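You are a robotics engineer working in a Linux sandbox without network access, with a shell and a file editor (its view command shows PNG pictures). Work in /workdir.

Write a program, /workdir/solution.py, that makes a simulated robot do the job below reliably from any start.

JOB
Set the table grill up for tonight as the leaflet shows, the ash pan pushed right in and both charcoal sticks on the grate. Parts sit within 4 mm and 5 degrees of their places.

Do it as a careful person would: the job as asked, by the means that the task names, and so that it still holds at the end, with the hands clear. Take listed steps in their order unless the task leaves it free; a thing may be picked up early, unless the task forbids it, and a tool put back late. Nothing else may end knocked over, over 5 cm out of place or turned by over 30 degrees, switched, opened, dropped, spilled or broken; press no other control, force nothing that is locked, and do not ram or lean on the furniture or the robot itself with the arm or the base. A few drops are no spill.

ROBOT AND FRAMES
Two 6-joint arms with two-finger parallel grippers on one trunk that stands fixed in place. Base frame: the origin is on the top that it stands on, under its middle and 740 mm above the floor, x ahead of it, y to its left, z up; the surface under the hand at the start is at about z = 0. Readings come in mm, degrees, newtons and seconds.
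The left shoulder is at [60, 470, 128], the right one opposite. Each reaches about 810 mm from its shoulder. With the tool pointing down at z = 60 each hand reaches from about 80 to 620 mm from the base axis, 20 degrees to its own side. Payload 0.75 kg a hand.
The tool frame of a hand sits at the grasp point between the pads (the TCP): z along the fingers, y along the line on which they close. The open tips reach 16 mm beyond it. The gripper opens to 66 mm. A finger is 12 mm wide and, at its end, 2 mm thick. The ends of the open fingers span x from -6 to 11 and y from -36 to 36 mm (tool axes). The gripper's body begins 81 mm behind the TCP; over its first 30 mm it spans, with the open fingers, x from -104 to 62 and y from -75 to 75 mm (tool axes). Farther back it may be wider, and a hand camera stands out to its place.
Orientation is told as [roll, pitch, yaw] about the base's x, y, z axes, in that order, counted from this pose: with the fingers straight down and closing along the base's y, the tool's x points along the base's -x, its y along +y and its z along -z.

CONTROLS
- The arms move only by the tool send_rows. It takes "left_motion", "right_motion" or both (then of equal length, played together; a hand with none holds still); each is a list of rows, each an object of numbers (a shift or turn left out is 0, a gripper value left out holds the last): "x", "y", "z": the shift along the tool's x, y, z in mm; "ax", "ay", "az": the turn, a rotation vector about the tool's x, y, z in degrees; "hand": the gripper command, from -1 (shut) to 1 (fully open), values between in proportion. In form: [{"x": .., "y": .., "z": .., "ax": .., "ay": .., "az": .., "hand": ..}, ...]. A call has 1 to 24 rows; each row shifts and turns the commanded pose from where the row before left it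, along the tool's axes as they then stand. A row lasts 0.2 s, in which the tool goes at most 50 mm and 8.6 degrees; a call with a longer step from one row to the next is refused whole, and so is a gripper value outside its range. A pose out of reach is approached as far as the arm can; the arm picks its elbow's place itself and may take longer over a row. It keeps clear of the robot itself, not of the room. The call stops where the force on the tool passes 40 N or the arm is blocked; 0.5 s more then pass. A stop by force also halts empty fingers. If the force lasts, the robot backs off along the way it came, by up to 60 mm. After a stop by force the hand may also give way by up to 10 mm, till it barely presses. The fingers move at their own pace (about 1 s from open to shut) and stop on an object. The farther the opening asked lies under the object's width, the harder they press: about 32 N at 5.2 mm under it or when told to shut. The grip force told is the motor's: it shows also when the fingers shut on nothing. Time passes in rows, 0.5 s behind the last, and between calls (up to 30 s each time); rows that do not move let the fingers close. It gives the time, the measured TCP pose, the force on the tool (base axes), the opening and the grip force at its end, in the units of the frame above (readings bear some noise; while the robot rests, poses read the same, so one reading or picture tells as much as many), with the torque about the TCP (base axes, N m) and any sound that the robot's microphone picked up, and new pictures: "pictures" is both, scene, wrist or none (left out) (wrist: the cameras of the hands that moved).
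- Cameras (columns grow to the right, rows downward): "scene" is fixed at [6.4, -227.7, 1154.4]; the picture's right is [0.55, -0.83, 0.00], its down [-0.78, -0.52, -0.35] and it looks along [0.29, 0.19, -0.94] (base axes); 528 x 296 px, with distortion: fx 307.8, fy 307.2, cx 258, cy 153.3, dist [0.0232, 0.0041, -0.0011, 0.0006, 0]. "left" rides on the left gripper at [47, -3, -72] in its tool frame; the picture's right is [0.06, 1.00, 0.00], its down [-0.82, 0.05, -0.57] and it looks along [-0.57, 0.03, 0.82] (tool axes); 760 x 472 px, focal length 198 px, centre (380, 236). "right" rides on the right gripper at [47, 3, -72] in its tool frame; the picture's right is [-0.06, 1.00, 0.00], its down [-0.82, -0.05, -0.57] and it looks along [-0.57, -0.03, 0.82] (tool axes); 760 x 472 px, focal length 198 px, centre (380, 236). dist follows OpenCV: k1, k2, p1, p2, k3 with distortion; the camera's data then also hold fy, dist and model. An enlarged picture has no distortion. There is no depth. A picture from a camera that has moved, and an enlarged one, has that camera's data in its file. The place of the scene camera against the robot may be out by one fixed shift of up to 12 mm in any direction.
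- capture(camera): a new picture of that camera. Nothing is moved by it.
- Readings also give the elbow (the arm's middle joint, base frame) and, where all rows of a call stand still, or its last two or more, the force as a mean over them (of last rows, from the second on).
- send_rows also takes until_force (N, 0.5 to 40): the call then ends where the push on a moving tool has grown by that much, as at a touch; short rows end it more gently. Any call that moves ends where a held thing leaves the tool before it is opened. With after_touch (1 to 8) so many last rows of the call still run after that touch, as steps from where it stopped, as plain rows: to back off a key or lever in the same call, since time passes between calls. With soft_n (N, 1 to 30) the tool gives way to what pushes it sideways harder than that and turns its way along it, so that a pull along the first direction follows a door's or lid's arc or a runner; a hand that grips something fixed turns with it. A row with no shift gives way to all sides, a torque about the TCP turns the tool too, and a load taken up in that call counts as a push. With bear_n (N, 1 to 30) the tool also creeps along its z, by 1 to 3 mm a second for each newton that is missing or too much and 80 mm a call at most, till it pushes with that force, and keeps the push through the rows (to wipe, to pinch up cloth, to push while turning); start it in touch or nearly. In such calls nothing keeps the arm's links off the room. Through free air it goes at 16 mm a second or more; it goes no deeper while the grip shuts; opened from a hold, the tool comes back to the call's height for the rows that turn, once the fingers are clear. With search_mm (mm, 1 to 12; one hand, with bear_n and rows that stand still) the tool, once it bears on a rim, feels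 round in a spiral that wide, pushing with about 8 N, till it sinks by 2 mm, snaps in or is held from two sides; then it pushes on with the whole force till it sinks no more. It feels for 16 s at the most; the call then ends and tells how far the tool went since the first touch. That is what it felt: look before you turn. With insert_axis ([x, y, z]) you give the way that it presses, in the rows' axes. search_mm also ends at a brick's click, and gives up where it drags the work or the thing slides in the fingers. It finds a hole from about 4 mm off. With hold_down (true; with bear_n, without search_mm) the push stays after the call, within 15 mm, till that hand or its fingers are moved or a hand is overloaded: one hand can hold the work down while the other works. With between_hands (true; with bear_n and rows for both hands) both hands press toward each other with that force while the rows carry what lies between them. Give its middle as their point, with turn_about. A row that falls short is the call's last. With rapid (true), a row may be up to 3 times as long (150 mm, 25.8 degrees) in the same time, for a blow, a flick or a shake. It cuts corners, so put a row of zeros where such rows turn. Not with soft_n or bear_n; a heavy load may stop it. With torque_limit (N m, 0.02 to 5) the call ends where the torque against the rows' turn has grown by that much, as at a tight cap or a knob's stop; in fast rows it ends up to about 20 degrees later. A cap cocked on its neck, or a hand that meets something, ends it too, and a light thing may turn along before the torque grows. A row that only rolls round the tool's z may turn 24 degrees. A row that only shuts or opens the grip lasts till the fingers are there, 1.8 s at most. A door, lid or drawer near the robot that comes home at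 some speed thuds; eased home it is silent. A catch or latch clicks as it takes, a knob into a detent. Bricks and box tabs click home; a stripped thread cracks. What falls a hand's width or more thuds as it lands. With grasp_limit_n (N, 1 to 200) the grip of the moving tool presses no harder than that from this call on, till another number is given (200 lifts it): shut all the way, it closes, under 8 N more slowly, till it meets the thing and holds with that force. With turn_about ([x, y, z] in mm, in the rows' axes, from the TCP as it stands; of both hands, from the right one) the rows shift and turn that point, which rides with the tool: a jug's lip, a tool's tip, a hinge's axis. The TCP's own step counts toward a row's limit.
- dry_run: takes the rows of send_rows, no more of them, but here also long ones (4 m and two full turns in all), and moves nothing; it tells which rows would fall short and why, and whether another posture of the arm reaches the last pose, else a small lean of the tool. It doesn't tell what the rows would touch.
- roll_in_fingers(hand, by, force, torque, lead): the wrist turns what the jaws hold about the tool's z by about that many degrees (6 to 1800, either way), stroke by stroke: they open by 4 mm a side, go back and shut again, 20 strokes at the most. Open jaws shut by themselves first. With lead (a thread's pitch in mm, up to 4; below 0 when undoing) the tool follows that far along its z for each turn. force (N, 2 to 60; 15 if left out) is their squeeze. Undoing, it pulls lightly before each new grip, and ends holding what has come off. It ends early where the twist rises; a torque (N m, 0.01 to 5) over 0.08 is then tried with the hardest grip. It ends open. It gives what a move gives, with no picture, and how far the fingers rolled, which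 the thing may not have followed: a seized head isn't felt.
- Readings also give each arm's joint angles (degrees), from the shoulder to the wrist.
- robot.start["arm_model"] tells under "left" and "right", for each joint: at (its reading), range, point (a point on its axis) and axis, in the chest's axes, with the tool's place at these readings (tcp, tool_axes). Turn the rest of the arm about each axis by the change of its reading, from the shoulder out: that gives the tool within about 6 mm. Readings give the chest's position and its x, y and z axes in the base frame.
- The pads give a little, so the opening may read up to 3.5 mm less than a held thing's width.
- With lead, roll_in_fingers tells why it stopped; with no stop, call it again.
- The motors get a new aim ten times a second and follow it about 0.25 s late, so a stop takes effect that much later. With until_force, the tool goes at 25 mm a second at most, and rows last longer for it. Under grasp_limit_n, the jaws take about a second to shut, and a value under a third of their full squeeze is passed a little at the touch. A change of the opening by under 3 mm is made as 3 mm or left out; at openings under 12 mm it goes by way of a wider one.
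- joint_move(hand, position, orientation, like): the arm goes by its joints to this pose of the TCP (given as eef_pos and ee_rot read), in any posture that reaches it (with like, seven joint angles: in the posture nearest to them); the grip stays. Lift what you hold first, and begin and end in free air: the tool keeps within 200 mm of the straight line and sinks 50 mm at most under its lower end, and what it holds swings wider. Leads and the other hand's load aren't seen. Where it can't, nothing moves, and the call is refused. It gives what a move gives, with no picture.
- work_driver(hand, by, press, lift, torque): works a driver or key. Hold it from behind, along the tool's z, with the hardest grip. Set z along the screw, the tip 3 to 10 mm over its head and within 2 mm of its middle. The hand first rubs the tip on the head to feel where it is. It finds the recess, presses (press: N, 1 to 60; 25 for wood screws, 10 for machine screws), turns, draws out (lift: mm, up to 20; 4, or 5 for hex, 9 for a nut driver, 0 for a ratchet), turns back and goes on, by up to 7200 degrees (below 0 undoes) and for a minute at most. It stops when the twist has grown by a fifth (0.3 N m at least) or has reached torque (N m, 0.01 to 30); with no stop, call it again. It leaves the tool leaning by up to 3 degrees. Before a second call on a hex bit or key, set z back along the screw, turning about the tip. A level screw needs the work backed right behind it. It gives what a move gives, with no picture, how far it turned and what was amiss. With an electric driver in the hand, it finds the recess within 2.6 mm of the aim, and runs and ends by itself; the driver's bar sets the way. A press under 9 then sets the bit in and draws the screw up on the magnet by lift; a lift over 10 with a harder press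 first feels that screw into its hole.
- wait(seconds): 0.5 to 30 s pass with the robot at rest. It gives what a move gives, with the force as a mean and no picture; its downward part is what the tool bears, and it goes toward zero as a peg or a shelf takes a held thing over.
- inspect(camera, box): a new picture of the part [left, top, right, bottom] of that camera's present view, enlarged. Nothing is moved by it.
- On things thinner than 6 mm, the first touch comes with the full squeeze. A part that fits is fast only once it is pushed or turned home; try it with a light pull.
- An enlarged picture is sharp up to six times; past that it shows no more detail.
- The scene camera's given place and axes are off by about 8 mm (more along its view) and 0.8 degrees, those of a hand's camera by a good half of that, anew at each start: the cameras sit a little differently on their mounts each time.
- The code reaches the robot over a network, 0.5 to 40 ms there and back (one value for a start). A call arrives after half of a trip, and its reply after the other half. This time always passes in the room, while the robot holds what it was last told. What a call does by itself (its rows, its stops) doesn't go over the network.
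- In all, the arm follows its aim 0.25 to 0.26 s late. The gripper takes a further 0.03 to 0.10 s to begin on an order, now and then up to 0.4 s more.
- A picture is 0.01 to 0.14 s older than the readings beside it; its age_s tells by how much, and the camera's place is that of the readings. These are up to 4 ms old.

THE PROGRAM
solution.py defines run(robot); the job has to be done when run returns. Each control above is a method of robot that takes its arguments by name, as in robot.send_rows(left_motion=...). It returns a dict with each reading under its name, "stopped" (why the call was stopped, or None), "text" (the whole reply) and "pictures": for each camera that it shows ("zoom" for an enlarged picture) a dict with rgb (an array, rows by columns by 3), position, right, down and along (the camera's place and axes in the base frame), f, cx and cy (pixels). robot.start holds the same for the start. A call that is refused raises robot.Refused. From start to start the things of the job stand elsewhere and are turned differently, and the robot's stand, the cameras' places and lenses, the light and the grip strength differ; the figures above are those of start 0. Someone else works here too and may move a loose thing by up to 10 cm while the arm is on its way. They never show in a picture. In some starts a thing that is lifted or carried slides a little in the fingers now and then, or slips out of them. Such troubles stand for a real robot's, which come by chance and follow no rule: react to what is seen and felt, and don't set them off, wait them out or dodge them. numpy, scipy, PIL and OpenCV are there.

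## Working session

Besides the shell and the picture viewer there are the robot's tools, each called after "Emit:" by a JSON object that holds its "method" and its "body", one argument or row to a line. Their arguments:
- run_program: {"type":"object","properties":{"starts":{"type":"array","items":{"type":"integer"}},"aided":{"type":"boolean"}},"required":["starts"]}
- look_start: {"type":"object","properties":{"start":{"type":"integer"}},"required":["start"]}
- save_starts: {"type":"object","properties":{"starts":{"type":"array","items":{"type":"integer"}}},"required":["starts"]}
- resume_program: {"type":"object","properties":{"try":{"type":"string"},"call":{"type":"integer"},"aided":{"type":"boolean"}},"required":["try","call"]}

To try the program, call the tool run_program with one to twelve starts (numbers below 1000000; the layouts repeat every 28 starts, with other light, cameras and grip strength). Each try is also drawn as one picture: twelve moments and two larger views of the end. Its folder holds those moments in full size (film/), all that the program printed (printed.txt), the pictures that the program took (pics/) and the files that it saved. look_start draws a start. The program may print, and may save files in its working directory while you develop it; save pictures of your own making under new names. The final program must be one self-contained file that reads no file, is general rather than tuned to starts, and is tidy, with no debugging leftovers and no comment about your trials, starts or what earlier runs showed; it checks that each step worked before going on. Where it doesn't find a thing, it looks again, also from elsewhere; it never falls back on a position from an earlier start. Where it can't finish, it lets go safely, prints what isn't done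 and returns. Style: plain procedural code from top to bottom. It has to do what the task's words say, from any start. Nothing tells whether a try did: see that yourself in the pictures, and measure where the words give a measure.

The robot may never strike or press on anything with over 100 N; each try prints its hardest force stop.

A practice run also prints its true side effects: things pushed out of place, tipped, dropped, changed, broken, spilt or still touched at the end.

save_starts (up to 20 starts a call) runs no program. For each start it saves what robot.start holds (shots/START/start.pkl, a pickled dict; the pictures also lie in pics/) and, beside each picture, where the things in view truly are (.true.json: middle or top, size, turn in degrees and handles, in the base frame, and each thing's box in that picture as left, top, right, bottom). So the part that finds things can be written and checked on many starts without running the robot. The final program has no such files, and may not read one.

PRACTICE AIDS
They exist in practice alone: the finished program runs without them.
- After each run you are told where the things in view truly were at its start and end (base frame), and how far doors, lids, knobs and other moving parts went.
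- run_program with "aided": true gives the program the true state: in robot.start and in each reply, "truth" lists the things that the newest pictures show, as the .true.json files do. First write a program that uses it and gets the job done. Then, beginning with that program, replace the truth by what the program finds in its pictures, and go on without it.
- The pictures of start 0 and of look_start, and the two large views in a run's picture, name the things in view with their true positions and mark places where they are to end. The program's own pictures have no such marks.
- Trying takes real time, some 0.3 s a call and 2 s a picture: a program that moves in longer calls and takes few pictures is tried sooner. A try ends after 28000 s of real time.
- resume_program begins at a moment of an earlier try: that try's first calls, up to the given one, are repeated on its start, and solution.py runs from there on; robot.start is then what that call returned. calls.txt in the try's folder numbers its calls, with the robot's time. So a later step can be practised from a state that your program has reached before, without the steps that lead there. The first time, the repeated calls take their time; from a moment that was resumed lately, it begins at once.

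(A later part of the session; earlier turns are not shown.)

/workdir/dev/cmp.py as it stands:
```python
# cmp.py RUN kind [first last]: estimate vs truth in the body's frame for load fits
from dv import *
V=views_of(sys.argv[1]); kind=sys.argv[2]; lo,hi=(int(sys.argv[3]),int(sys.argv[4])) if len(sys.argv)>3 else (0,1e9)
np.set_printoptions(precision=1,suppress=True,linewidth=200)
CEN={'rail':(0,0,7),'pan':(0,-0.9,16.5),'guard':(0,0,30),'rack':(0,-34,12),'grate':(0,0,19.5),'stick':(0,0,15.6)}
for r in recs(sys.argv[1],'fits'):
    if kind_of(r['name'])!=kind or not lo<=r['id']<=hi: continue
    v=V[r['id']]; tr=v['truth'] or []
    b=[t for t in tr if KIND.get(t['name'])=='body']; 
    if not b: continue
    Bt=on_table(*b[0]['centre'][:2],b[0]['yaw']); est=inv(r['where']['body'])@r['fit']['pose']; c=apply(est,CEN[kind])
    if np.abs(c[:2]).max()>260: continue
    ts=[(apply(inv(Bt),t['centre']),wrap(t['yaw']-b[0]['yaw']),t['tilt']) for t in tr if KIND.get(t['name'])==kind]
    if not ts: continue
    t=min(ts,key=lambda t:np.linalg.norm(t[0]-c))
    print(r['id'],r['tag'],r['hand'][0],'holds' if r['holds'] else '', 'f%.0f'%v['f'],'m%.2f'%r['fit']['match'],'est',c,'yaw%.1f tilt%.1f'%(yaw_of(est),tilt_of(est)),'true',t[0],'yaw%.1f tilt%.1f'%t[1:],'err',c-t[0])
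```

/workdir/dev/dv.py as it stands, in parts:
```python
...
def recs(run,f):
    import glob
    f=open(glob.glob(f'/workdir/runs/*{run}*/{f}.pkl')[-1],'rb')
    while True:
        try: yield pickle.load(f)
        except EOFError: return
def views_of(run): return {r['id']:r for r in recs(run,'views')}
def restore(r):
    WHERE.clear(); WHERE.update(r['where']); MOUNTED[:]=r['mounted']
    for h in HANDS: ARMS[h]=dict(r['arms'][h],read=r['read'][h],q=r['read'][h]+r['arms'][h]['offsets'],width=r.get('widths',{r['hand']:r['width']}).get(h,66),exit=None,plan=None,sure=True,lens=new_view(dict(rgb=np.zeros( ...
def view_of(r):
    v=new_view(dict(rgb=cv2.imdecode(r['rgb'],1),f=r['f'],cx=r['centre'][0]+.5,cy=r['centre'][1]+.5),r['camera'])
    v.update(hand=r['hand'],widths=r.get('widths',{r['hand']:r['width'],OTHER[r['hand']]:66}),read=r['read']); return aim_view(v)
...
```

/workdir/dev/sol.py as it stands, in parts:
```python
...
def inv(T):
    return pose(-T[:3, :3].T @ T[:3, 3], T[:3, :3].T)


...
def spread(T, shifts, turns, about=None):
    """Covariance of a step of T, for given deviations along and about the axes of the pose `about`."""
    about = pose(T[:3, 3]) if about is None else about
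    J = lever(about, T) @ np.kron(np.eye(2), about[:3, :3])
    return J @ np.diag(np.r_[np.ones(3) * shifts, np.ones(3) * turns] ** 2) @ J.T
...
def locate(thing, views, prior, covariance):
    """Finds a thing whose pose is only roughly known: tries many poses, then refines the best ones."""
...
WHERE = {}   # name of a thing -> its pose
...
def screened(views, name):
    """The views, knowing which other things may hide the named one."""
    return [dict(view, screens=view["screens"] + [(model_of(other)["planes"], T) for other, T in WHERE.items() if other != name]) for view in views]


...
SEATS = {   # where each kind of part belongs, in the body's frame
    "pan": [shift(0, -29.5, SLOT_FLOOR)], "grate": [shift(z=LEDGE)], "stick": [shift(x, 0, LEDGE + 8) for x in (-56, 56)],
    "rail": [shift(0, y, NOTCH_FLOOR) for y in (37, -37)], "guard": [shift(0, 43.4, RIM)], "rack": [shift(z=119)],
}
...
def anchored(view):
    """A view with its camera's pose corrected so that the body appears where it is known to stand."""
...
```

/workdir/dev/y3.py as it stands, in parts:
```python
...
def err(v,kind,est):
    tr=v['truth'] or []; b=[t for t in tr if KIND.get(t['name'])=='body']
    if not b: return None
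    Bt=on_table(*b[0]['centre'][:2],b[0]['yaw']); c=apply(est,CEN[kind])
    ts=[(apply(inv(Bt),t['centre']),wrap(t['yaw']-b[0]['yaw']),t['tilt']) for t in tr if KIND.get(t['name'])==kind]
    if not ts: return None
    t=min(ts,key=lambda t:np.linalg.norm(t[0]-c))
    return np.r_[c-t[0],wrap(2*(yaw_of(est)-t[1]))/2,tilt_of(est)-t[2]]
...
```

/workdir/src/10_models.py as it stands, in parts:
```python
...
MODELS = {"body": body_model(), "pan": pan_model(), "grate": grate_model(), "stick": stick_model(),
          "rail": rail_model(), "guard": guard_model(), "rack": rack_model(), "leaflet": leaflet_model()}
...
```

View /tmp/m.png

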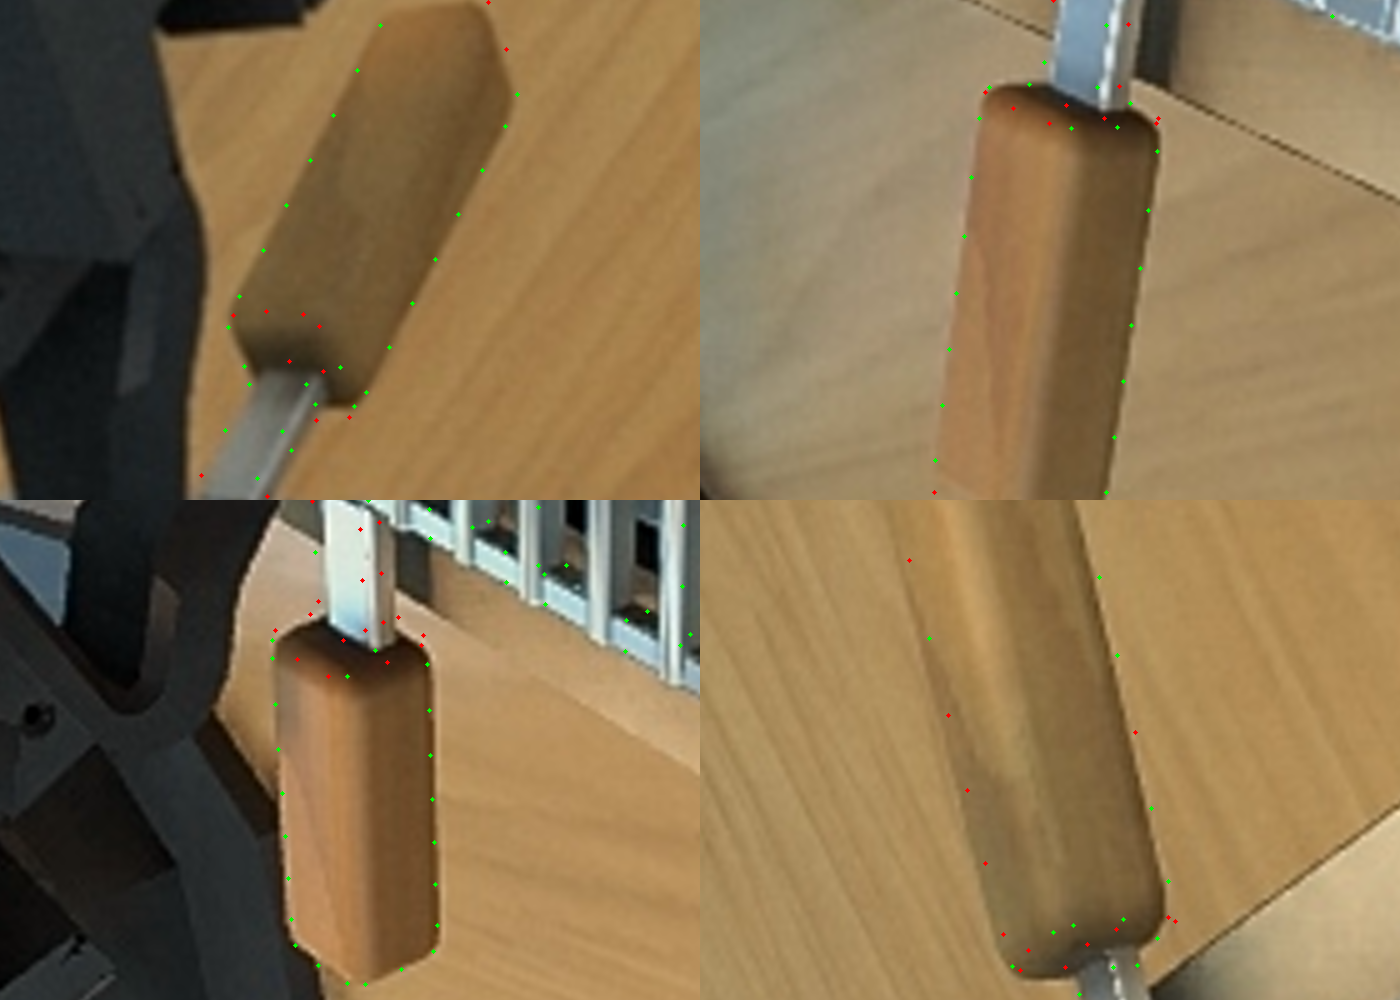

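```bash
cd /workdir/dev; cat > y9.py <<'EOF'
from y3 import *
V=views_of('027_start178')
for ids in ((120,121),(120,121,122,123),(124,),(124,125,126)):
    restore(V[ids[-1]]); views=[]
    for i in ids:
        v=view_of(V[i]); views.append(anchored(v) if i!=120 else v)
    T=WHERE['body']@SEATS['rack'][0]
    for sp in ((2.5,1.3),(6,4),(10,5),(14,7)):
        t0=time.time(); fs=[locate(MODELS['rack'],screened(views,'rack'),T,spread(T,(sp[0],sp[0],sp[0]/2),(sp[1],sp[1],sp[1]/2))) for _ in range(8)]
        print(ids,sp,np.array([100*f['match'] for f in fs]).round(),err(V[122],'rack',inv(WHERE['body'])@max(fs,key=lambda f:f['match'])['pose']),'%.2fs'%((time.time()-t0)/8))
EOF
export OMP_NUM_THREADS=1 OPENBLAS_NUM_THREADS=1; python3 y9.py; cd ..; grep -n "guard\|TROUBLE" runs/027_start181/log.txt | grep -v "found\|ease" | cut -c1-150 | head -60
```

```text
(120, 121) (2.5, 1.3) [50. 50. 50. 50. 51. 51. 50. 51.] [-0.9 18.5 -6.9  4.9 -7.4] 0.21s
(120, 121) (6, 4) [53. 57. 53. 51. 65. 50. 50. 55.] [12.1 -0.6 -0.3  0.9 -0.3] 0.20s
(120, 121) (10, 5) [63. 57. 56. 63. 66. 66. 77. 51.] [-0.6 -0.3 -0.2  0.   0.4] 0.20s
(120, 121) (14, 7) [73. 57. 77. 57. 67. 62. 65. 62.] [-0.7 -0.3 -0.2  0.   0.4] 0.21s
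(120, 121, 122, 123) (2.5, 1.3) [48. 48. 48. 48. 48. 48. 48. 48.] [ 1.4 16.5 -4.5  5.3 -9.4] 0.37s
(120, 121, 122, 123) (6, 4) [53. 55. 58. 65. 59. 53. 49. 56.] [-0.8  1.8 -1.5 -1.  -1.1] 0.38s
(120, 121, 122, 123) (10, 5) [78. 78. 66. 65. 61. 67. 63. 64.] [-0.6 -0.5 -0.3 -0.1  0.1] 0.37s
(120, 121, 122, 123) (14, 7) [62. 76. 78. 66. 78. 67. 72. 66.] [-0.6 -0.5 -0.3 -0.   0.3] 0.37s
(124,) (2.5, 1.3) [45. 46. 46. 45. 45. 45. 44. 44.] [ 5.1 12.7 -4.5  5.3 -7.7] 0.16s
(124,) (6, 4) [75. 68. 66. 82. 68. 82. 82. 78.] [ 0.6 -0.2 -1.2 -0.1 -0.6] 0.15s
(124,) (10, 5) [68. 82. 82. 76. 82. 80. 72. 82.] [ 0.5 -0.2 -1.  -0.1 -0.6] 0.15s
(124,) (14, 7) [76. 79. 82. 76. 82. 82. 82. 82.] [ 0.5 -0.3 -1.  -0.  -0.5] 0.15s
(124, 125, 126) (2.5, 1.3) [49. 48. 48. 49. 48. 48. 48. 48.] [ 2.2 18.6 -4.2  4.8 -8.2] 0.30s
(124, 125, 126) (6, 4) [66. 70. 67. 59. 59. 61. 59. 54.] [-0.8  0.3 -2.2  0.2  0.4] 0.30s
(124, 125, 126) (10, 5) [61. 69. 78. 75. 69. 55. 68. 76.] [ 0.1 -0.5 -0.2  0.2 -0.5] 0.29s
(124, 125, 126) (14, 7) [73. 78. 77. 61. 71. 77. 58. 75.] [ 0.1 -0.5 -0.2  0.2 -0.6] 0.28s
26:72 t208 TROUBLE the pan is not where it should be
35:97 t261 observe guard #30 0.80/0.72/408 [-0.4 -0.1  0.1  0.  -0.1 -0. ]
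255:351 t678 aside guard ('right', (0, 28.6), array([-0.3,  0.2, -0.9]), array([223.8, -24.5]))
256:355 t691 observe guard #108 0.87/0.73/265 [-0.1  0.6 -0.   0.1  0.1  0. ]
257:357 t694 observe guard #109 0.87/0.85/238 [-0.3 -0.3  0.1  0.   0.2  0. ]
260:360 t697 observe guard #110 0.91/0.88/220 [ 0.8 -0.1 -0.1 -0.  -0.  -0.1]
261:362 t699 shut guard [ 0.5 -0.1 -0.5] 6.3
262:362 t699 TROUBLE the guard was not gripped
266:388 t756 observe guard #117 0.85/0.79/396 [-1.2 -0.2  0.4 -0.1  0.   0.3]
286:393 t772 aside guard ('right', (0, 28.6), array([ 0. ,  0.3, -1. ]), array([204.6, -23.9]))
287:398 t788 observe guard #123 0.86/0.82/248 [ 0.5 -0.3 -0.3  0.   0.   0.1]
288:400 t790 observe guard #124 0.85/0.79/221 [ 0.3 -0.2 -0.1  0.   0.1 -0. ]
291:403 t794 observe guard #125 0.90/0.89/215 [-0.1  0.   0.4 -0.  -0.   0. ]
292:404 t795 shut guard [ 0.6 -0.2  0.2] 6.6
293:404 t795 TROUBLE the guard was not gripped
297:432 t860 observe guard #132 0.81/0.75/408 [-1.7  0.4 -0.   0.  -0.1 -0.1]
317:437 t879 aside guard ('right', (0, 28.6), array([ 0. ,  0.3, -1. ]), array([213.8,   1.6]))
318:442 t894 observe guard #138 0.86/0.87/244 [-2.   0.2 -0.4  0.1 -0.1 -0.1]
319:444 t897 observe guard #139 0.88/0.87/220 [ 0.1  0.1 -0.1  0.1 -0.  -0. ]
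322:448 t901 observe guard #140 0.86/0.87/215 [-0.2 -0.3 -0.1 -0.1 -0.  -0. ]
323:452 t904 shut guard [ 1.  -0.6 -1.3] 7.0
324:452 t904 TROUBLE the guard was not gripped
328:478 t962 observe guard #149 0.82/0.77/380 [ 0.9 -1.7  0.1  0.1 -0.4 -0.1]
348:483 t978 aside guard ('right', (0, 28.6), array([-0.3,  0.3, -0.9]), array([238.5,   7.4]))
349:488 t993 observe guard #153 0.88/0.87/238 [-0.7 -1.6  0.1 -0.1  0.  -0.1]
350:490 t995 observe guard #154 0.90/0.86/213 [-0.5 -0.2 -0.4 -0.   0.1  0.1]
353:493 t999 observe guard #155 0.87/0.87/210 [-0.1  0.1 -0.3 -0.2 -0.   0. ]
354:496 t1002 shut guard [ 0.8 -0.6 -1.3] 9.4
355:496 t1002 TROUBLE the guard was not gripped
359:522 t1065 observe guard #162 0.80/0.72/408 [ 1.7 -1.6  0.6  0.3 -0.1  0.3]
379:527 t1081 aside guard ('right', (0, 28.6), array([-0.3,  0.2, -0.9]), array([240.8,  27.1]))
380:532 t1098 observe guard #168 0.89/0.89/238 [ 0.6 -2.3  0.3  0.1  0.   0.3]
381:534 t1100 observe guard #169 0.90/0.91/214 [-0.2 -0.1 -0.1  0.   0.1  0.1]
384:539 t1105 observe guard #170 0.85/0.85/213 [-0.2  0.1  0.  -0.1 -0.1  0. ]
385:541 t1107 shut guard [-0.3  0.1  1.3] 4.2
386:544 t1111 load guard #171 0.96/0.94/161 [ 0.8 -1.3  0.6 -1.  -1.  -0.1]
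387:548 t1128 load guard #172 0.95/0.93/161 [ 0.  -0.1  0.2 -0.1 -0.  -0. ]
389:555 t1137 observe guard #173 0.91/0.88/204 [ 0.6  0.5 -0.  -0.2 -0.1 -0.2]
390:555 t1137 plan guard left [ 0.  -0.1 -1. ]
391:560 t1157 observe guard #174 0.85/0.80/208 [ 1.6  0.4 -0.3  0.4 -0.   0.1]
392:562 t1159 observe guard #175 0.87/0.80/207 [-0.5  0.2  0.3  0.1  0.   0. ]
396:566 t1163 observe guard #176 0.88/0.81/193 [ 0.2 -0.2  0.5 -0.   0.  -0. ]
397:567 t1165 shut guard [-0.4 -1.4 -1.3] 2.4
398:570 t1168 load guard #177 0.91/0.86/163 [-0.2  0.   0.2 -0.1  0.2  0.2]
399:573 t1177 load guard #178 0.88/0.83/163 [-0.   0.  -0.   0.1  0.  -0. ]
403:575 t1184 cross guard #179 0.79/0.74/388 [-0.4  1.1 -2.1  0.5 -0.1 -0.1]
404:575 t1184 merged guard #179 0.79/0.74/388 [-0.4  0.3 -1.4  0.4 -0.  -0. ]
405:579 t1187 settled guard [ 0.4 -0.1 -0.6 -0.   0.1 -0.2]
408:581 t1190 load guard #180 0.87/0.83/162 [-0.3 -0.2  0.4 -0.3  0.3 -0. ]
410:582 t1191 cross guard #181 0.80/0.74/390 [ 0.9  0.9  0.5  0.6 -0.3 -0.1]
411:582 t1191 merged guard #181 0.80/0.74/390 [ 0.3  0.4  0.7  0.5 -0.4 -0. ]
412:582 t1191 at guard 0 [ 0.1 -0.4 -1.8  0.4  0.2  0.3] 2.5
413:586 t1195 settled guard [-0.5  0.5 -1.1  0.2  0.2 -0. ]
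416:588 t1197 load guard #182 0.86/0.81/162 [ 0.  -0.3  0.2 -0.5  0.1  0.1]
418:589 t1198 cross guard #183 0.79/0.73/388 [ 0.3  0.8 -0.2  0.8 -0.  -0.1]
419:589 t1198 merged guard #183 0.79/0.73/388 [-0.1  0.5 -0.1  0.6 -0.  -0. ]
420:589 t1198 at guard 0 [-0.1 -0.   0.1 -0.1  0.  -0.1] -0.1
421:589 t1198 settled guard [-0.   0.   0.1 -0.1  0.  -0.1]
424:591 t1200 load guard #184 0.80/0.77/161 [ 0.1 -0.   0.2 -0.2  0.1  0.1]
426:592 t1202 cross guard #185 0.80/0.75/384 [ 0.3  0.8 -0.4  0.1  0.1 -0.1]
```

```bash
cd /workdir; grep -B14 -A6 "STOP" runs/027_start182/log.txt | cut -c1-170; echo; for s in 173 180; do grep -B6 -A2 "TROUBLE" runs/027_start$s/log.txt | cut -c1-150; done
```

```text
360 t657 merged rail 2 #99 0.82/0.76/175 [ 0.  -0.  -0.2 -0.  -0.4 -0. ]
360 t657 down rail 2 0 [-0.2 -0.8  0.1  0.1  0.  -0.2] -0.0
366 t664 observe body #100 0.94/0.88/201 [ 2.1 -0.1 -0.2 -0.1  0.1  0.1]
367 t665 anchor body #101 0.81/0.74/598 [ 1.1  1.7 -0.9 -0.1 -0.2 -0.4]
367 t665 observe rail 2 #100 0.80/0.71/299 [-0.1 -0.3  0.1  0.6  0.  -0.1]
367 t665 sits rail 2 [-0.1 -0.3 -0.1  0.6  0.   0.1] [0.6 0.2]
367 t665 plan guard left [ 0.7  0.1 -0.7]
371 t682 observe guard #102 0.91/0.90/233 [ 1.7  1.  -1.3  0.3  0.2  0.1]
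373 t684 observe guard #103 0.91/0.92/207 [-0.1  0.1  0.   0.1 -0.1 -0. ]
374 t686 ease [ 0.8 -1.4  0.8 -0.2 -0.1 -0.1] [-12.6  16.2   1.5]
375 t687 ease [ 0.7 -1.8  0.3 -0.2 -0.   0. ] [-13.8  17.2   0.3]
376 t688 observe guard #104 0.84/0.83/205 [-0.4 -0.2  0.4  0.1  0.2  0. ]
377 t689 shut guard [-1.5 -0.4 -0.7] 2.7
380 t692 load guard #105 0.91/0.85/105 [-1.   0.7  2.3  2.1  1.9  0.6]
381 t695 STOP stopped in row 3 (left hand): the force on the tool passed its limit at 40 N (the readings are from after the stop); the commanded pose is now the measured 
381 t695 TROUBLE the left arm was stopped in row 3 (left hand): the force on the tool passed its limit at 40 N (the readings are from after the stop)
385 t703 observe body #106 0.91/0.88/283 [ 0.4 -0.6 -0.1 -0.3 -0.1 -0. ]
391 t720 load guard #107 0.88/0.63/105 [-0.   0.  -0.1 -0.   0.1  0.1]
393 t724 ease [ 0.5  0.7 -3.9 -0.   0.1  0.2] [0.3 1.2 8.7]
398 t729 observe guard #108 0.93/0.93/146 [-0.4 -1.7 -1.1  0.1  0.2 -0.7]
419 t781 observe body #112 0.90/0.82/515 [-1.   1.   0.4  0.3  0.2  0.1]

155 t305 at pan 4 [-1.1  1.6 -3.2 -3.7 -0.1  0. ] 3.7
159 t308 settled pan [-0.  -1.8 -1.6 -0.2  0.1  0.1]
160 t310 ease [-1.7 -4.  -3.3 -0.5  0.3  0.1] [-3.5 -8.3 -1.8]
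161 t311 ease [-1.8 -3.8 -1.6 -0.8  0.5 -0. ] [-4.5 -8.6 -2.2]
162 t313 ease [ 0.2 -0.7 -2.2 -0.4  0.2 -0. ] [-4.6 -9.1 -0.9]
163 t313 observe body #44 0.21/0.05/126 [-1.1  1.5  3.2 -0.8  0.1  0.2]
163 t313 TROUBLE the body is not where it should be
166 t324 observe body #45 0.42/0.32/707 [ 0.1  4.9  3.5 -0.4 -0.3  0.2]
171 t339 load pan #46 0.85/0.67/100 [-0.1 -2.4 -9.3 -8.1 -0.1  0.1]
--
455 t812 ease [-1.5  0.4 -2.2 -0.1 -0.1 -0. ] [1.4 0.5 4.9]
456 t813 ease [-1.2 -0.2 -2.  -0.1  0.  -0.1] [1.7 0.6 3.7]
457 t814 observe guard #125 0.93/0.91/212 [-0.2 -0.   0.1 -0.1  0.  -0. ]
459 t816 shut guard [-1.3 -0.4 -0.8] 2.5
462 t820 load guard #126 0.89/0.80/151 [-0.  -0.1  0.3 -0.1  0.  -0.1]
463 t823 STOP stopped in row 5 (right hand): the held thing left the tool; the commanded pose is now the measured one time: 822.9 | left_eef_pos: [250
463 t823 TROUBLE the right arm was stopped in row 5 (right hand): the held thing left the tool
487 t876 observe body #135 0.92/0.90/600 [ 1.5  0.9  0.2 -0.1 -0.  -0.1]
487 t876 observe body #130 0.92/0.89/569 [ 0.9  0.2 -0.2 -0.3  0.2  0. ]
59 t168 load pan #20 0.70/0.61/251 [-2.5 -0.7 -4.5 -0.8  5.4 -0.1]
62 t180 load pan #21 0.74/0.37/251 [-0.   0.5  0.   0.4  0.1  0. ]
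64 t184 ease [-0.1  1.  -2.2 -0.1  0.4 -0.1] [3.4 2.1 5.1]
69 t189 observe pan #22 0.83/0.61/265 [ 0.1  0.8 -0.4 -0.1 -0.2  0.2]
69 t189 plan pan left [ 0.   0.3 -0.9]
74 t202 observe pan #23 0.26/0.05/242 [ 3.5 17.9  2.7 -0.1  0.1 -3.6]
74 t202 TROUBLE the pan is not where it should be
100 t261 observe body #26 0.89/0.81/784 [-0.1 -0.5  0.6 -0.3  0.2  0.1]
100 t261 observe body #27 0.87/0.80/834 [-0.3 -0.7  0.5 -0.3  0.1  0. ]
--
318 t608 observe rail 2 #91 0.96/0.94/157 [-0.7  0.1  0.9  0.   0.3 -0.1]
320 t610 ease [ 1.   0.2 -0.4  0.   0.   0.1] [0.7 0.5 4.5]
321 t611 ease [-0.9  0.2 -0.4  0.   0.   0.3] [1.3 0.5 4.7]
322 t612 observe rail 2 #92 0.94/0.91/99 [ 0.1 -0.2 -0.3  0.   0.1  0. ]
323 t613 shut rail 2 [-0.4 -0.7  0.6] 13.4
325 t615 STOP stopped in row 1 (right hand): the held thing left the tool; the commanded pose is now the measured one time: 615.1 | left_eef_pos: [249
325 t615 TROUBLE the right arm was stopped in row 1 (right hand): the held thing left the tool
349 t668 observe body #101 0.93/0.91/681 [ 3.2 -1.4 -1.3 -0.6 -1.2  0. ]
349 t668 observe body #95 0.90/0.87/727 [ 0.2  0.3  0.4 -0.3  0.3  0. ]
```

```bash
cd /workdir; awk '/plan pan/{f=1} f' runs/027_start173/log.txt | head -75 | cut -c1-130; cd dev; python3 cmp.py 027_start173 pan 25 50 | cut -c1-170;  python3 - <<'EOF'
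from dv import *
for d in recs('027_start182','drives'):
    if 372<=d['call']<=384: print(d['call'],d['hand'],d['read'],d['force'],d['rows'])
EOF
```

```text
93 t228 plan pan right [ 0.   0.3 -0.9]
96 t236 observe pan #29 0.92/0.87/250 [-0.7  0.4 -0.3  0.2  0.1 -0.3]
98 t238 observe pan #30 0.87/0.83/163 [-0.3  0.  -0.1 -0.   0.   0. ]
99 t239 ease [ 0.5 -0.6  1.   0.1  0.2  0.2] [-1.4  2.9  4.5]
100 t240 ease [-0.8  0.7  0.4 -0.  -0.1  0.4] [-0.9  0.9  4.9]
101 t241 observe pan #31 0.81/0.76/138 [ 0.1 -0.1  0.5  0.   0.1  0.1]
102 t243 shut pan [ 0.1  1.3 -0.9] 13.3
105 t246 load pan #32 0.83/0.74/102 [-0.1 -0.2  0.9  0.2  0.   0.1]
108 t255 load pan #33 0.82/0.72/102 [-0.2 -0.4 -0.  -0.4  0.   0.1]
108 t255 observe rail 1 #33 0.89/0.80/86 [-0.3  0.4  0.2 -0.2  0.1  0.4]
108 t255 observe stick 1 #33 0.81/0.91/154 [ 2.1 -1.  -1.5  0.1  0.1 -0.2]
108 t255 observe body #33 0.69/0.61/90 [-0.3  0.  -0.8 -0.2  0.   0. ]
110 t257 settled pan [-0.1  0.   0.5 -0.  -0.1 -0.1]
111 t258 ease [-0.1  1.2  0.4  0.4 -0.1 -0.3] [-3.7 -6.5 -1.3]
112 t259 observe body #34 0.66/0.61/79 [-0.   0.1 -0.1 -0.2 -0.  -0. ]
112 t259 load pan #34 0.83/0.68/102 [ 0.2  0.1  0.   0.1 -0.  -0.1]
112 t259 at pan 0 [-0.8  1.   1.2  0.1  0.  -0.1] 1.1
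115 t262 settled pan [ 0.3  0.2  0.7 -0.1  0.  -0.2]
116 t263 ease [ 3.7  7.7  6.1  1.4 -0.9  0.2] [-10.2 -18.7   0.2]
117 t264 ease [ 3.6  7.7  6.   1.5 -0.7  0.3] [ -7.7 -17.2  -2. ]
118 t265 ease [ 3.5  7.6  5.6  1.4 -1.  -0.1] [ -6.7 -13.2  -4. ]
119 t266 observe body #35 0.68/0.61/79 [ 0.1  0.4  0.5  0.  -0.1 -0. ]
119 t266 load pan #35 0.82/0.71/102 [ 0.5  0.1  2.2  1.8 -0.1 -0.4]
119 t266 at pan 0 [-0.6 45.5  6.2 -0.1 -0.1  0.1] 45.7
121 t268 observe body #36 0.74/0.71/78 [-0.   0.  -1.  -0.4  0.1  0. ]
121 t268 load pan #36 0.85/0.72/102 [ 0.   0.   0.1  0.2 -0.1 -0.1]
125 t272 settled pan [-0.6 -0.9 -0.1 -0.3  0.   0.3]
126 t273 ease [ 4.7  9.9  8.5  2.  -1.  -0.2] [-11.1 -22.   -2.9]
127 t274 ease [ 4.8  9.3  7.8  2.2 -1.   0.1] [-10.9 -15.  -10.5]
128 t276 ease [ 4.6  9.   7.4  2.1 -1.1  0. ] [ -7.6 -13.3 -11.6]
129 t276 observe body #37 0.62/0.62/82 [ 0.   0.2  0.6  0.  -0.1  0. ]
129 t276 load pan #37 0.86/0.70/101 [ 0.1  0.4  6.3  5.6 -0.  -0.1]
129 t276 at pan 1 [-0.4 45.7  1.3 -3.5 -0.1  0.3] 47.9
131 t279 observe body #38 0.68/0.68/45 [-0.   0.5 -0.8 -0.1 -0.   0. ]
131 t279 load pan #38 0.84/0.69/101 [-0.  -0.1 -0.2 -0.2  0.   0. ]
133 t280 settled pan [-0.9 -0.7  1.3 -0.1 -0.  -0. ]
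134 t282 ease [ 4.7  9.6  6.6  1.8 -1.   0.2] [-11.5 -22.5  -3.3]
135 t283 ease [ 3.9  8.1  4.7  1.7 -1.1  0.2] [-10.9 -22.1  -6.2]
136 t284 ease [ 3.3  7.8  4.3  1.8 -0.5  0.2] [ -6.8 -14.2  -7. ]
137 t285 observe body #39 0.48/0.47/58 [ 0.1  0.2  0.6 -0.1 -0.   0. ]
137 t285 load pan #39 0.80/0.70/72 [-0.   0.   4.4  3.7  0.2 -0. ]
137 t285 at pan 2 [-1.  43.7 -1.4 -1.9  0.2  0.3] 45.1
139 t287 observe body #40 0.57/0.57/56 [-0.  -0.2 -0.4  0.1  0.1  0. ]
139 t287 load pan #40 0.83/0.69/100 [-0.  -0.1  0.2  0.1 -0.   0. ]
140 t288 settled pan [-0.6  0.6 -0.7 -0.1 -0.   0.1]
141 t290 ease [ 2.   5.8  2.9  1.3 -0.5  0.3] [-10.4 -20.4  -2.5]
142 t291 ease [ 1.9  5.7  2.5  1.5 -0.6  0.3] [-10.5 -20.6  -1.6]
143 t292 ease [ 1.8  5.5  2.4  1.5 -0.6  0.2] [ -8.2 -14.5  -6.4]
144 t292 observe body #41 0.54/0.57/47 [ 0.   0.2  1.7 -0.3 -0.   0. ]
144 t292 load pan #41 0.81/0.63/71 [-0.   0.4  5.2  4.8  0.  -0. ]
144 t292 at pan 3 [-1.  41.6 -0.  -3.4  0.1  0.3] 43.7
146 t294 observe body #42 0.44/0.44/26 [-0.   0.1  1.4 -0.2  0.   0. ]
146 t294 load pan #42 0.83/0.65/71 [ 0.  -0.   0.1  0.1 -0.   0. ]
147 t296 settled pan [-0.8 -0.6 -0.5  0.1  0.2 -0.1]
148 t297 ease [ 3.3  6.   0.8  1.  -0.8  0.6] [-14.9 -26.6   4.3]
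149 t298 ease [ 1.2  4.1  1.8  0.9 -0.4  0.4] [-11.  -20.6   3.2]
150 t300 ease [ 2.   6.4  3.4  1.5 -0.8  0.1] [-11.8 -24.1   0.8]
151 t301 ease [ 1.3  5.5  3.3  1.3 -0.7  0.3] [ -6.5 -14.   -6.1]
152 t302 ease [ 1.3  4.7  3.2  1.2 -0.6  0.3] [ -4.  -11.9  -7.6]
153 t304 ease [ 2.5  5.3  3.3  1.5 -1.   0.2] [-11.9 -23.1  -1.4]
154 t304 ease [ 1.4  3.   3.1  1.  -0.4  0.1] [ -3.5 -10.   -8.8]
155 t305 observe body #43 0.75/0.75/26 [ 0.   0.1 -2.4  0.3 -0.   0. ]
155 t305 load pan #43 0.77/0.58/70 [-0.1  1.9  4.4  5.   0.1  0.1]
155 t305 at pan 4 [-1.1  1.6 -3.2 -3.7 -0.1  0. ] 3.7
159 t308 settled pan [-0.  -1.8 -1.6 -0.2  0.1  0.1]
160 t310 ease [-1.7 -4.  -3.3 -0.5  0.3  0.1] [-3.5 -8.3 -1.8]
161 t311 ease [-1.8 -3.8 -1.6 -0.8  0.5 -0. ] [-4.5 -8.6 -2.2]
162 t313 ease [ 0.2 -0.7 -2.2 -0.4  0.2 -0. ] [-4.6 -9.1 -0.9]
163 t313 observe body #44 0.21/0.05/126 [-1.1  1.5  3.2 -0.8  0.1  0.2]
163 t313 TROUBLE the body is not where it should be
166 t324 observe body #45 0.42/0.32/707 [ 0.1  4.9  3.5 -0.4 -0.3  0.2]
171 t339 load pan #46 0.85/0.67/100 [-0.1 -2.4 -9.3 -8.1 -0.1  0.1]
171 t339 observe stick 1 #46 0.93/0.87/98 [ 0.8  0.8  0.6 -0.  -0.2  0.1]
173 t343 ease [ 0.6 -1.  -0.8 -0.  -0.  -0.1] [-1.4 -2.5  6.7]
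178 t348 observe pan #47 0.93/0.81/162 [-0.6 -0.4  0.1  0.2 -0.3 -0.3]
32 load r holds f198 m0.83 est [  82.7 -259.8   72.3] yaw-91.6 tilt0.4 true [  80.8 -260.6   73. ] yaw-92.0 tilt1.0 err [ 1.9  0.8 -0.7]
33 load r holds f198 m0.82 est [  -0.2 -173.8   46.1] yaw0.3 tilt0.7 true [  -0.5 -175.8   47. ] yaw0.0 tilt1.0 err [ 0.4  2.  -0.9]
34 load r holds f198 m0.83 est [   0.8 -155.3   46.8] yaw0.1 tilt0.1 true [  -0.1 -157.5   48. ] yaw0.0 tilt1.0 err [ 0.8  2.1 -1.2]
35 load r holds f198 m0.82 est [   0.6 -145.9   41.8] yaw-0.1 tilt0.1 true [   0.1 -147.2   43. ] yaw0.0 tilt0.0 err [ 0.5  1.2 -1.2]
36 load r holds f198 m0.85 est [  -0.9 -152.6   50. ] yaw-0.3 tilt0.5 true [  -1.1 -153.5   51. ] yaw0.0 tilt0.0 err [ 0.2  0.9 -1. ]
37 load r holds f198 m0.86 est [   0.4 -147.1   46.6] yaw-0.3 tilt3.5 true [  -0.3 -148.5   48. ] yaw0.0 tilt2.0 err [ 0.7  1.5 -1.4]
38 load r holds f198 m0.84 est [  -1.5 -152.3   55.6] yaw0.2 tilt0.9 true [  -2.  -153.9   57. ] yaw0.0 tilt0.0 err [ 0.5  1.6 -1.4]
39 load r holds f198 m0.80 est [   0.9 -144.7   49.4] yaw-0.3 tilt1.9 true [   0.2 -149.4   51. ] yaw0.0 tilt1.0 err [ 0.8  4.7 -1.6]
40 load r holds f198 m0.83 est [  -1.9 -153.6   49.4] yaw0.4 tilt0.7 true [  -1.8 -158.4   50. ] yaw0.0 tilt0.0 err [-0.   4.8 -0.6]
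41 load r holds f198 m0.81 est [   1.  -142.9   48. ] yaw-0.3 tilt3.4 true [   1.  -148.9   49. ] yaw0.0 tilt3.0 err [-0.1  6.  -1. ]
42 load r holds f198 m0.83 est [   0.3 -147.2   55.3] yaw-0.0 tilt1.6 true [   0.7 -152.5   56. ] yaw0.0 tilt1.0 err [-0.4  5.4 -0.7]
43 load r holds f198 m0.77 est [   1.1 -103.1   51.1] yaw-0.0 tilt3.7 true [   1.9 -148.5   48. ] yaw0.0 tilt3.0 err [-0.8 45.4  3.1]
46 load r holds f198 m0.85 est [   6.7 -213.2   85.8] yaw-75.1 tilt12.7 true [   4.5 -215.1   86. ] yaw-75.0 tilt13.0 err [ 2.2  1.9 -0.2]
47 observe r  f198 m0.93 est [  12.6 -211.4   16.6] yaw-74.8 tilt0.4 true [  10.7 -214.    17. ] yaw-75.0 tilt0.0 err [ 1.9  2.6 -0.4]
372 left [ 50.2   52.72  45.99  33.45  45.83 -59.28] [-12.8  16.8  -1.6] 4
374 left [ 50.43  54.75  44.66  33.51  45.15 -59.3 ] [-12.6  16.2   1.5] 4
375 left [ 50.64  57.11  42.53  33.53  44.75 -59.3 ] [-13.8  17.2   0.3] 4
378 left [ 50.6   55.76  43.39  33.81  44.89 -58.2 ] [ 5.3 -5.9 -9.1] 3
379 left [ 50.6   53.89  36.55  30.43  51.78 -52.89] [-15.4  18.   -2.6] 6
384 right [  64.69   20.87   52.37   -7.68   75.11 -110.09] [ -6.3 -13.5  -7.1] 26
```

```bash
cd /workdir; ls; wc -l src/*; cat mk.sh
```

```text
__pycache__
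build.sh
dev
lst.py
mk.sh
pics
runs
shots
solution.py
src
start0
   110 src/00_head.py
   208 src/10_models.py
    86 src/20_arm.py
   178 src/30_vision.py
   102 src/35_search.py
   140 src/40_room.py
   143 src/50_motion.py
   138 src/60_look.py
   112 src/70_survey.py
   193 src/75_plan.py
   126 src/77_tow.py
   170 src/78_observe.py
   195 src/80_handle.py
    85 src/85_recover.py
   126 src/90_run.py
  2112 total
#!/bin/sh
# mk.sh -> solution.py with logging; mk.sh final -> the tidy file
cd /workdir; cat src/[0-9]*.py > dev/sol.py
if [ "$1" = final ]; then grep -v '#dev$' dev/sol.py > solution.py; else cat dev/sol.py dev/harness.py > solution.py; fi
printf 'def log(*a): pass\ndef drove(*a): pass\n' >> dev/sol.py
python3 -m py_compile solution.py
```

```bash
cd /workdir; cat src/78_observe.py
```

```text
# ---------------------------------------------------------------- following the things with the cameras

def set_place(name, T):
    """Notes where a thing is; what is mounted goes with the body."""
    if name == "body":
        for other in MOUNTED:
            WHERE[other] = T @ inv(WHERE["body"]) @ WHERE[other]
    WHERE[name] = T


def forget(name):
    """Gives up what was known of a part's place, so that it is searched for."""
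    MISSED.append((name, WHERE.pop(name)))


def lose(name):
    if name in PARTS:
        forget(name)
    raise Trouble(f"the {name} is not where it should be")


def fit_near(views, name, T, doubt, tilt=0.6):
    """Fits a resting thing that should lie within about `doubt` of T."""
    thing = model_of(name)
    fit = locate(thing, screened(views, name), T, spread(T, (doubt, doubt, 1 + 1.7 * tilt), (tilt, tilt, doubt * 50 / thing["radius"])))
    log("observe", name, fit, T, views[0])  #dev
    return fit


def convincing(fit):
    return fit["match"] > 0.5 and fit["worst"] > 0.2 and fit["count"] >= 15


def observe(view, name, doubt):
    """Corrects a resting thing's pose from a view."""
    fit = fit_near([view], name, WHERE[name], doubt)
    if not convincing(fit) and (name != "body" or fit["match"] < 0.6):
        lose(name)
    set_place(name, fit["pose"])


def observe_body(view, doubt):
    """Corrects the body's pose from a view, unless that shows too little of it to tell; gives the pose's covariance."""
    doubt = doubt if len(visible_edges(screened([view], "body")[0], MODELS["body"], WHERE["body"])) > 120 else min(doubt, 1.2)
    fit = fit_near([view], "body", WHERE["body"], doubt)
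    if fit["match"] > 0.55 and tilt_of(fit["pose"]) < 1.6:
        set_place("body", fit["pose"])
        return 4 * fit["covariance"] + spread(WHERE["body"], 0.25, 0.1)
    if fit["match"] < 0.55 and fit["count"] > (40 if fit["match"] < 0.35 else 150):
        lose("body")
    return spread(WHERE["body"], 2, 0.5)


def anchored(view):
    """A view with its camera's pose corrected so that the body appears where it is known to stand."""
    B = WHERE["body"]
    fit = locate(MODELS["body"], screened([view], "body"), B, spread(B, 2.5, 0.5, view["camera"]) + spread(B, (3, 3, 1.5), (0.6, 0.6, 1.5)))
    log("anchor", "body", fit, B, view)  #dev
    if fit["match"] < 0.5:
        lose("body")
    change = B @ inv(fit["pose"])
    return dict(view, camera=change @ view["camera"], screens=[(planes, change @ T) for planes, T in view["screens"]])


def in_good_view(view, name, T):
    """Whether a view shows enough of a thing at T to tell if it is there."""
    thing = model_of(name)
    shown = len(visible_edges(screened([view], name)[0], thing, T))
    return shown > max(20, 0.15 * len(thing["edges"])) and apart(view["camera"], T)[0] < 450


def watch(view, shells, but):
    """Makes sure that none of the loose parts near some shells has been moved. One that was missed before
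    and then found in the same place is just hard to see."""
    for name, T in list(WHERE.items()):
        if name in loose_parts() and name != but and clearance([(model_of(name), T)], shells, 100) < 100 and in_good_view(view, name, T) \
                and all(other != name or apart(T, place)[0] > 10 for other, place in MISSED) and fit_near([view], name, T, 4)["match"] < 0.45:
            lose(name)


def set_load(hand, T):
    ARMS[hand]["grasp"], WHERE[ARMS[hand]["holds"]] = inv(T) @ tool_of(hand), T


def in_fingers(hand, T, shifts, turns):
    """Covariance of a load at T that may have slid and swung between the pads, which close along y; a rail cannot roll there."""
    pad = T @ ARMS[hand]["grasp"] @ PAD
    along, rolls = unit(np.cross(pad[:3, 1], T[:3, 2])), kind_of(ARMS[hand]["holds"]) != "rail"
    return spread(T, shifts, (turns[0] if rolls else 0.05, *turns[1:]), pose(pad[:3, 3], np.c_[along, pad[:3, 1], np.cross(along, pad[:3, 1])]))


def load_doubt(hand, T):
    """What a hand's own camera leaves in doubt of its load at T; of the rack, it has a good view."""
    return in_fingers(hand, T, (2.5, 0.25, 2.5), (0.5, 1.5, 0.2)) / (5 if ARMS[hand]["holds"] == "rack" else 1)


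def observe_load(hand, view):
    """Corrects how a hand's load sits in the fingers, from its own view. The larger a slip, the more clearly it has to fit better."""
    def merit(fit):
        return fit["match"] + 0.4 * fit["worst"]

    name = ARMS[hand]["holds"]
    T, thing, views = WHERE[name], model_of(name), screened([view], name)
    fit = refine(thing, views, T, T, in_fingers(hand, T, (0.8, 0.4, 0.8), (0.5, 0.7, 0.5)))
    for shifts, turns in (((1.5, 0.7, 1.5), (2, 3, 1.5)), ((7, 1, 7), (6, 12, 3)), ((10, 1, 10), (8, 30, 4))):
        if fit["match"] < 0.55 or turns[1] < 30:
            wider = locate(thing, views, T, in_fingers(hand, T, shifts, turns))
            if merit(wider) > merit(fit) + max(0.09, 0.015 * max(apart(wider["pose"], T))):
                fit = wider
    log("load", name, fit, T, view)  #dev
    if fit["match"] < 0.42:
        raise Trouble(f"the {name} is not in the {hand} hand as it should be")
    set_load(hand, fit["pose"])


def cross_check(hand, own, body_doubt):
    """Corrects how a hand's load stands to the body, from the other hand's view. Each gives way by as much as it is in doubt.
    If the load does not show where the hand's own view has it, it is searched for in both."""
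    name = ARMS[hand]["holds"]
    thing, B, view = model_of(name), WHERE["body"], anchored(look(OTHER[hand], ["body", name]))
    for _ in range(3):
        T = WHERE[name]
        J, doubt = lever(B, T), load_doubt(hand, T)
        whole = doubt + J @ body_doubt @ J.T + blind_spot(view, T)
        fit = locate(thing, screened([view], name), T, whole)
        log("cross", name, fit, T, view)  #dev
        if fit["count"] < 15:
            return
        if convincing(fit) or fit["match"] > 0.65:
            pull = np.linalg.solve(whole, step_between(T, fit["pose"]))
            set_place("body", nudge(B, -body_doubt @ J.T @ pull))
            set_load(hand, nudge(T, doubt @ pull))
            log("merged", name, dict(fit, pose=WHERE[name]), T, view)  #dev
            return
        set_load(hand, locate(thing, screened([own, view], name), T, in_fingers(hand, T, (9, 1, 9), (5, 12, 3)))["pose"])
    raise Trouble(f"the {name} is not in the {hand} hand as it should be")


def examine(names, views=()):
    """An enlarged view of some parts at the body, from the place where it adds most to the given views."""
    places = {name: WHERE[name] for name in names}
    known = {name: np.linalg.inv(spread(T, 2.5, 1.3)) + sum(insight(view, name, T) for view in views) for name, T in places.items()}
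    for hand in sorted(HANDS, key=lambda hand: np.linalg.norm(shoulder(hand) - WHERE["body"][:3, 3])):
        park(OTHER[hand])
        with contextlib.suppress(Unreachable):
            travel(hand, vantage(hand, [(ARMS[OTHER[hand]]["q"], places)], known), 66)
            return anchored(look(hand, ["body"] + names))
    raise Unreachable("no hand gets to a place to look from")


def sits(name, seat, views, limit=3.3):
    """Whether a part is within a limit of a seat of the body. Unless the views show it there, more are taken.
    A part that is not there has its place noted, or is forgotten if it does not show at all."""
    for more in (2, 1, 0):
        fit = fit_near(views, name, WHERE["body"] @ seat, 2.5, 1.3)
        place = inv(WHERE["body"]) @ fit["pose"]
        log("sits", name, step_between(place, seat), misfit(model_of(name), place, seat))  #dev
        if convincing(fit) and max(apart(place, seat)) < limit and misfit(model_of(name), place, seat)[1] < limit + 0.5:
            return True
        if more:
            views = views + [examine([name], views)]
    if convincing(fit):
        WHERE[name] = fit["pose"]
    elif fit["match"] < 0.35 and fit["count"] > 40:
        forget(name)
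    else:
        return True
    return False
```

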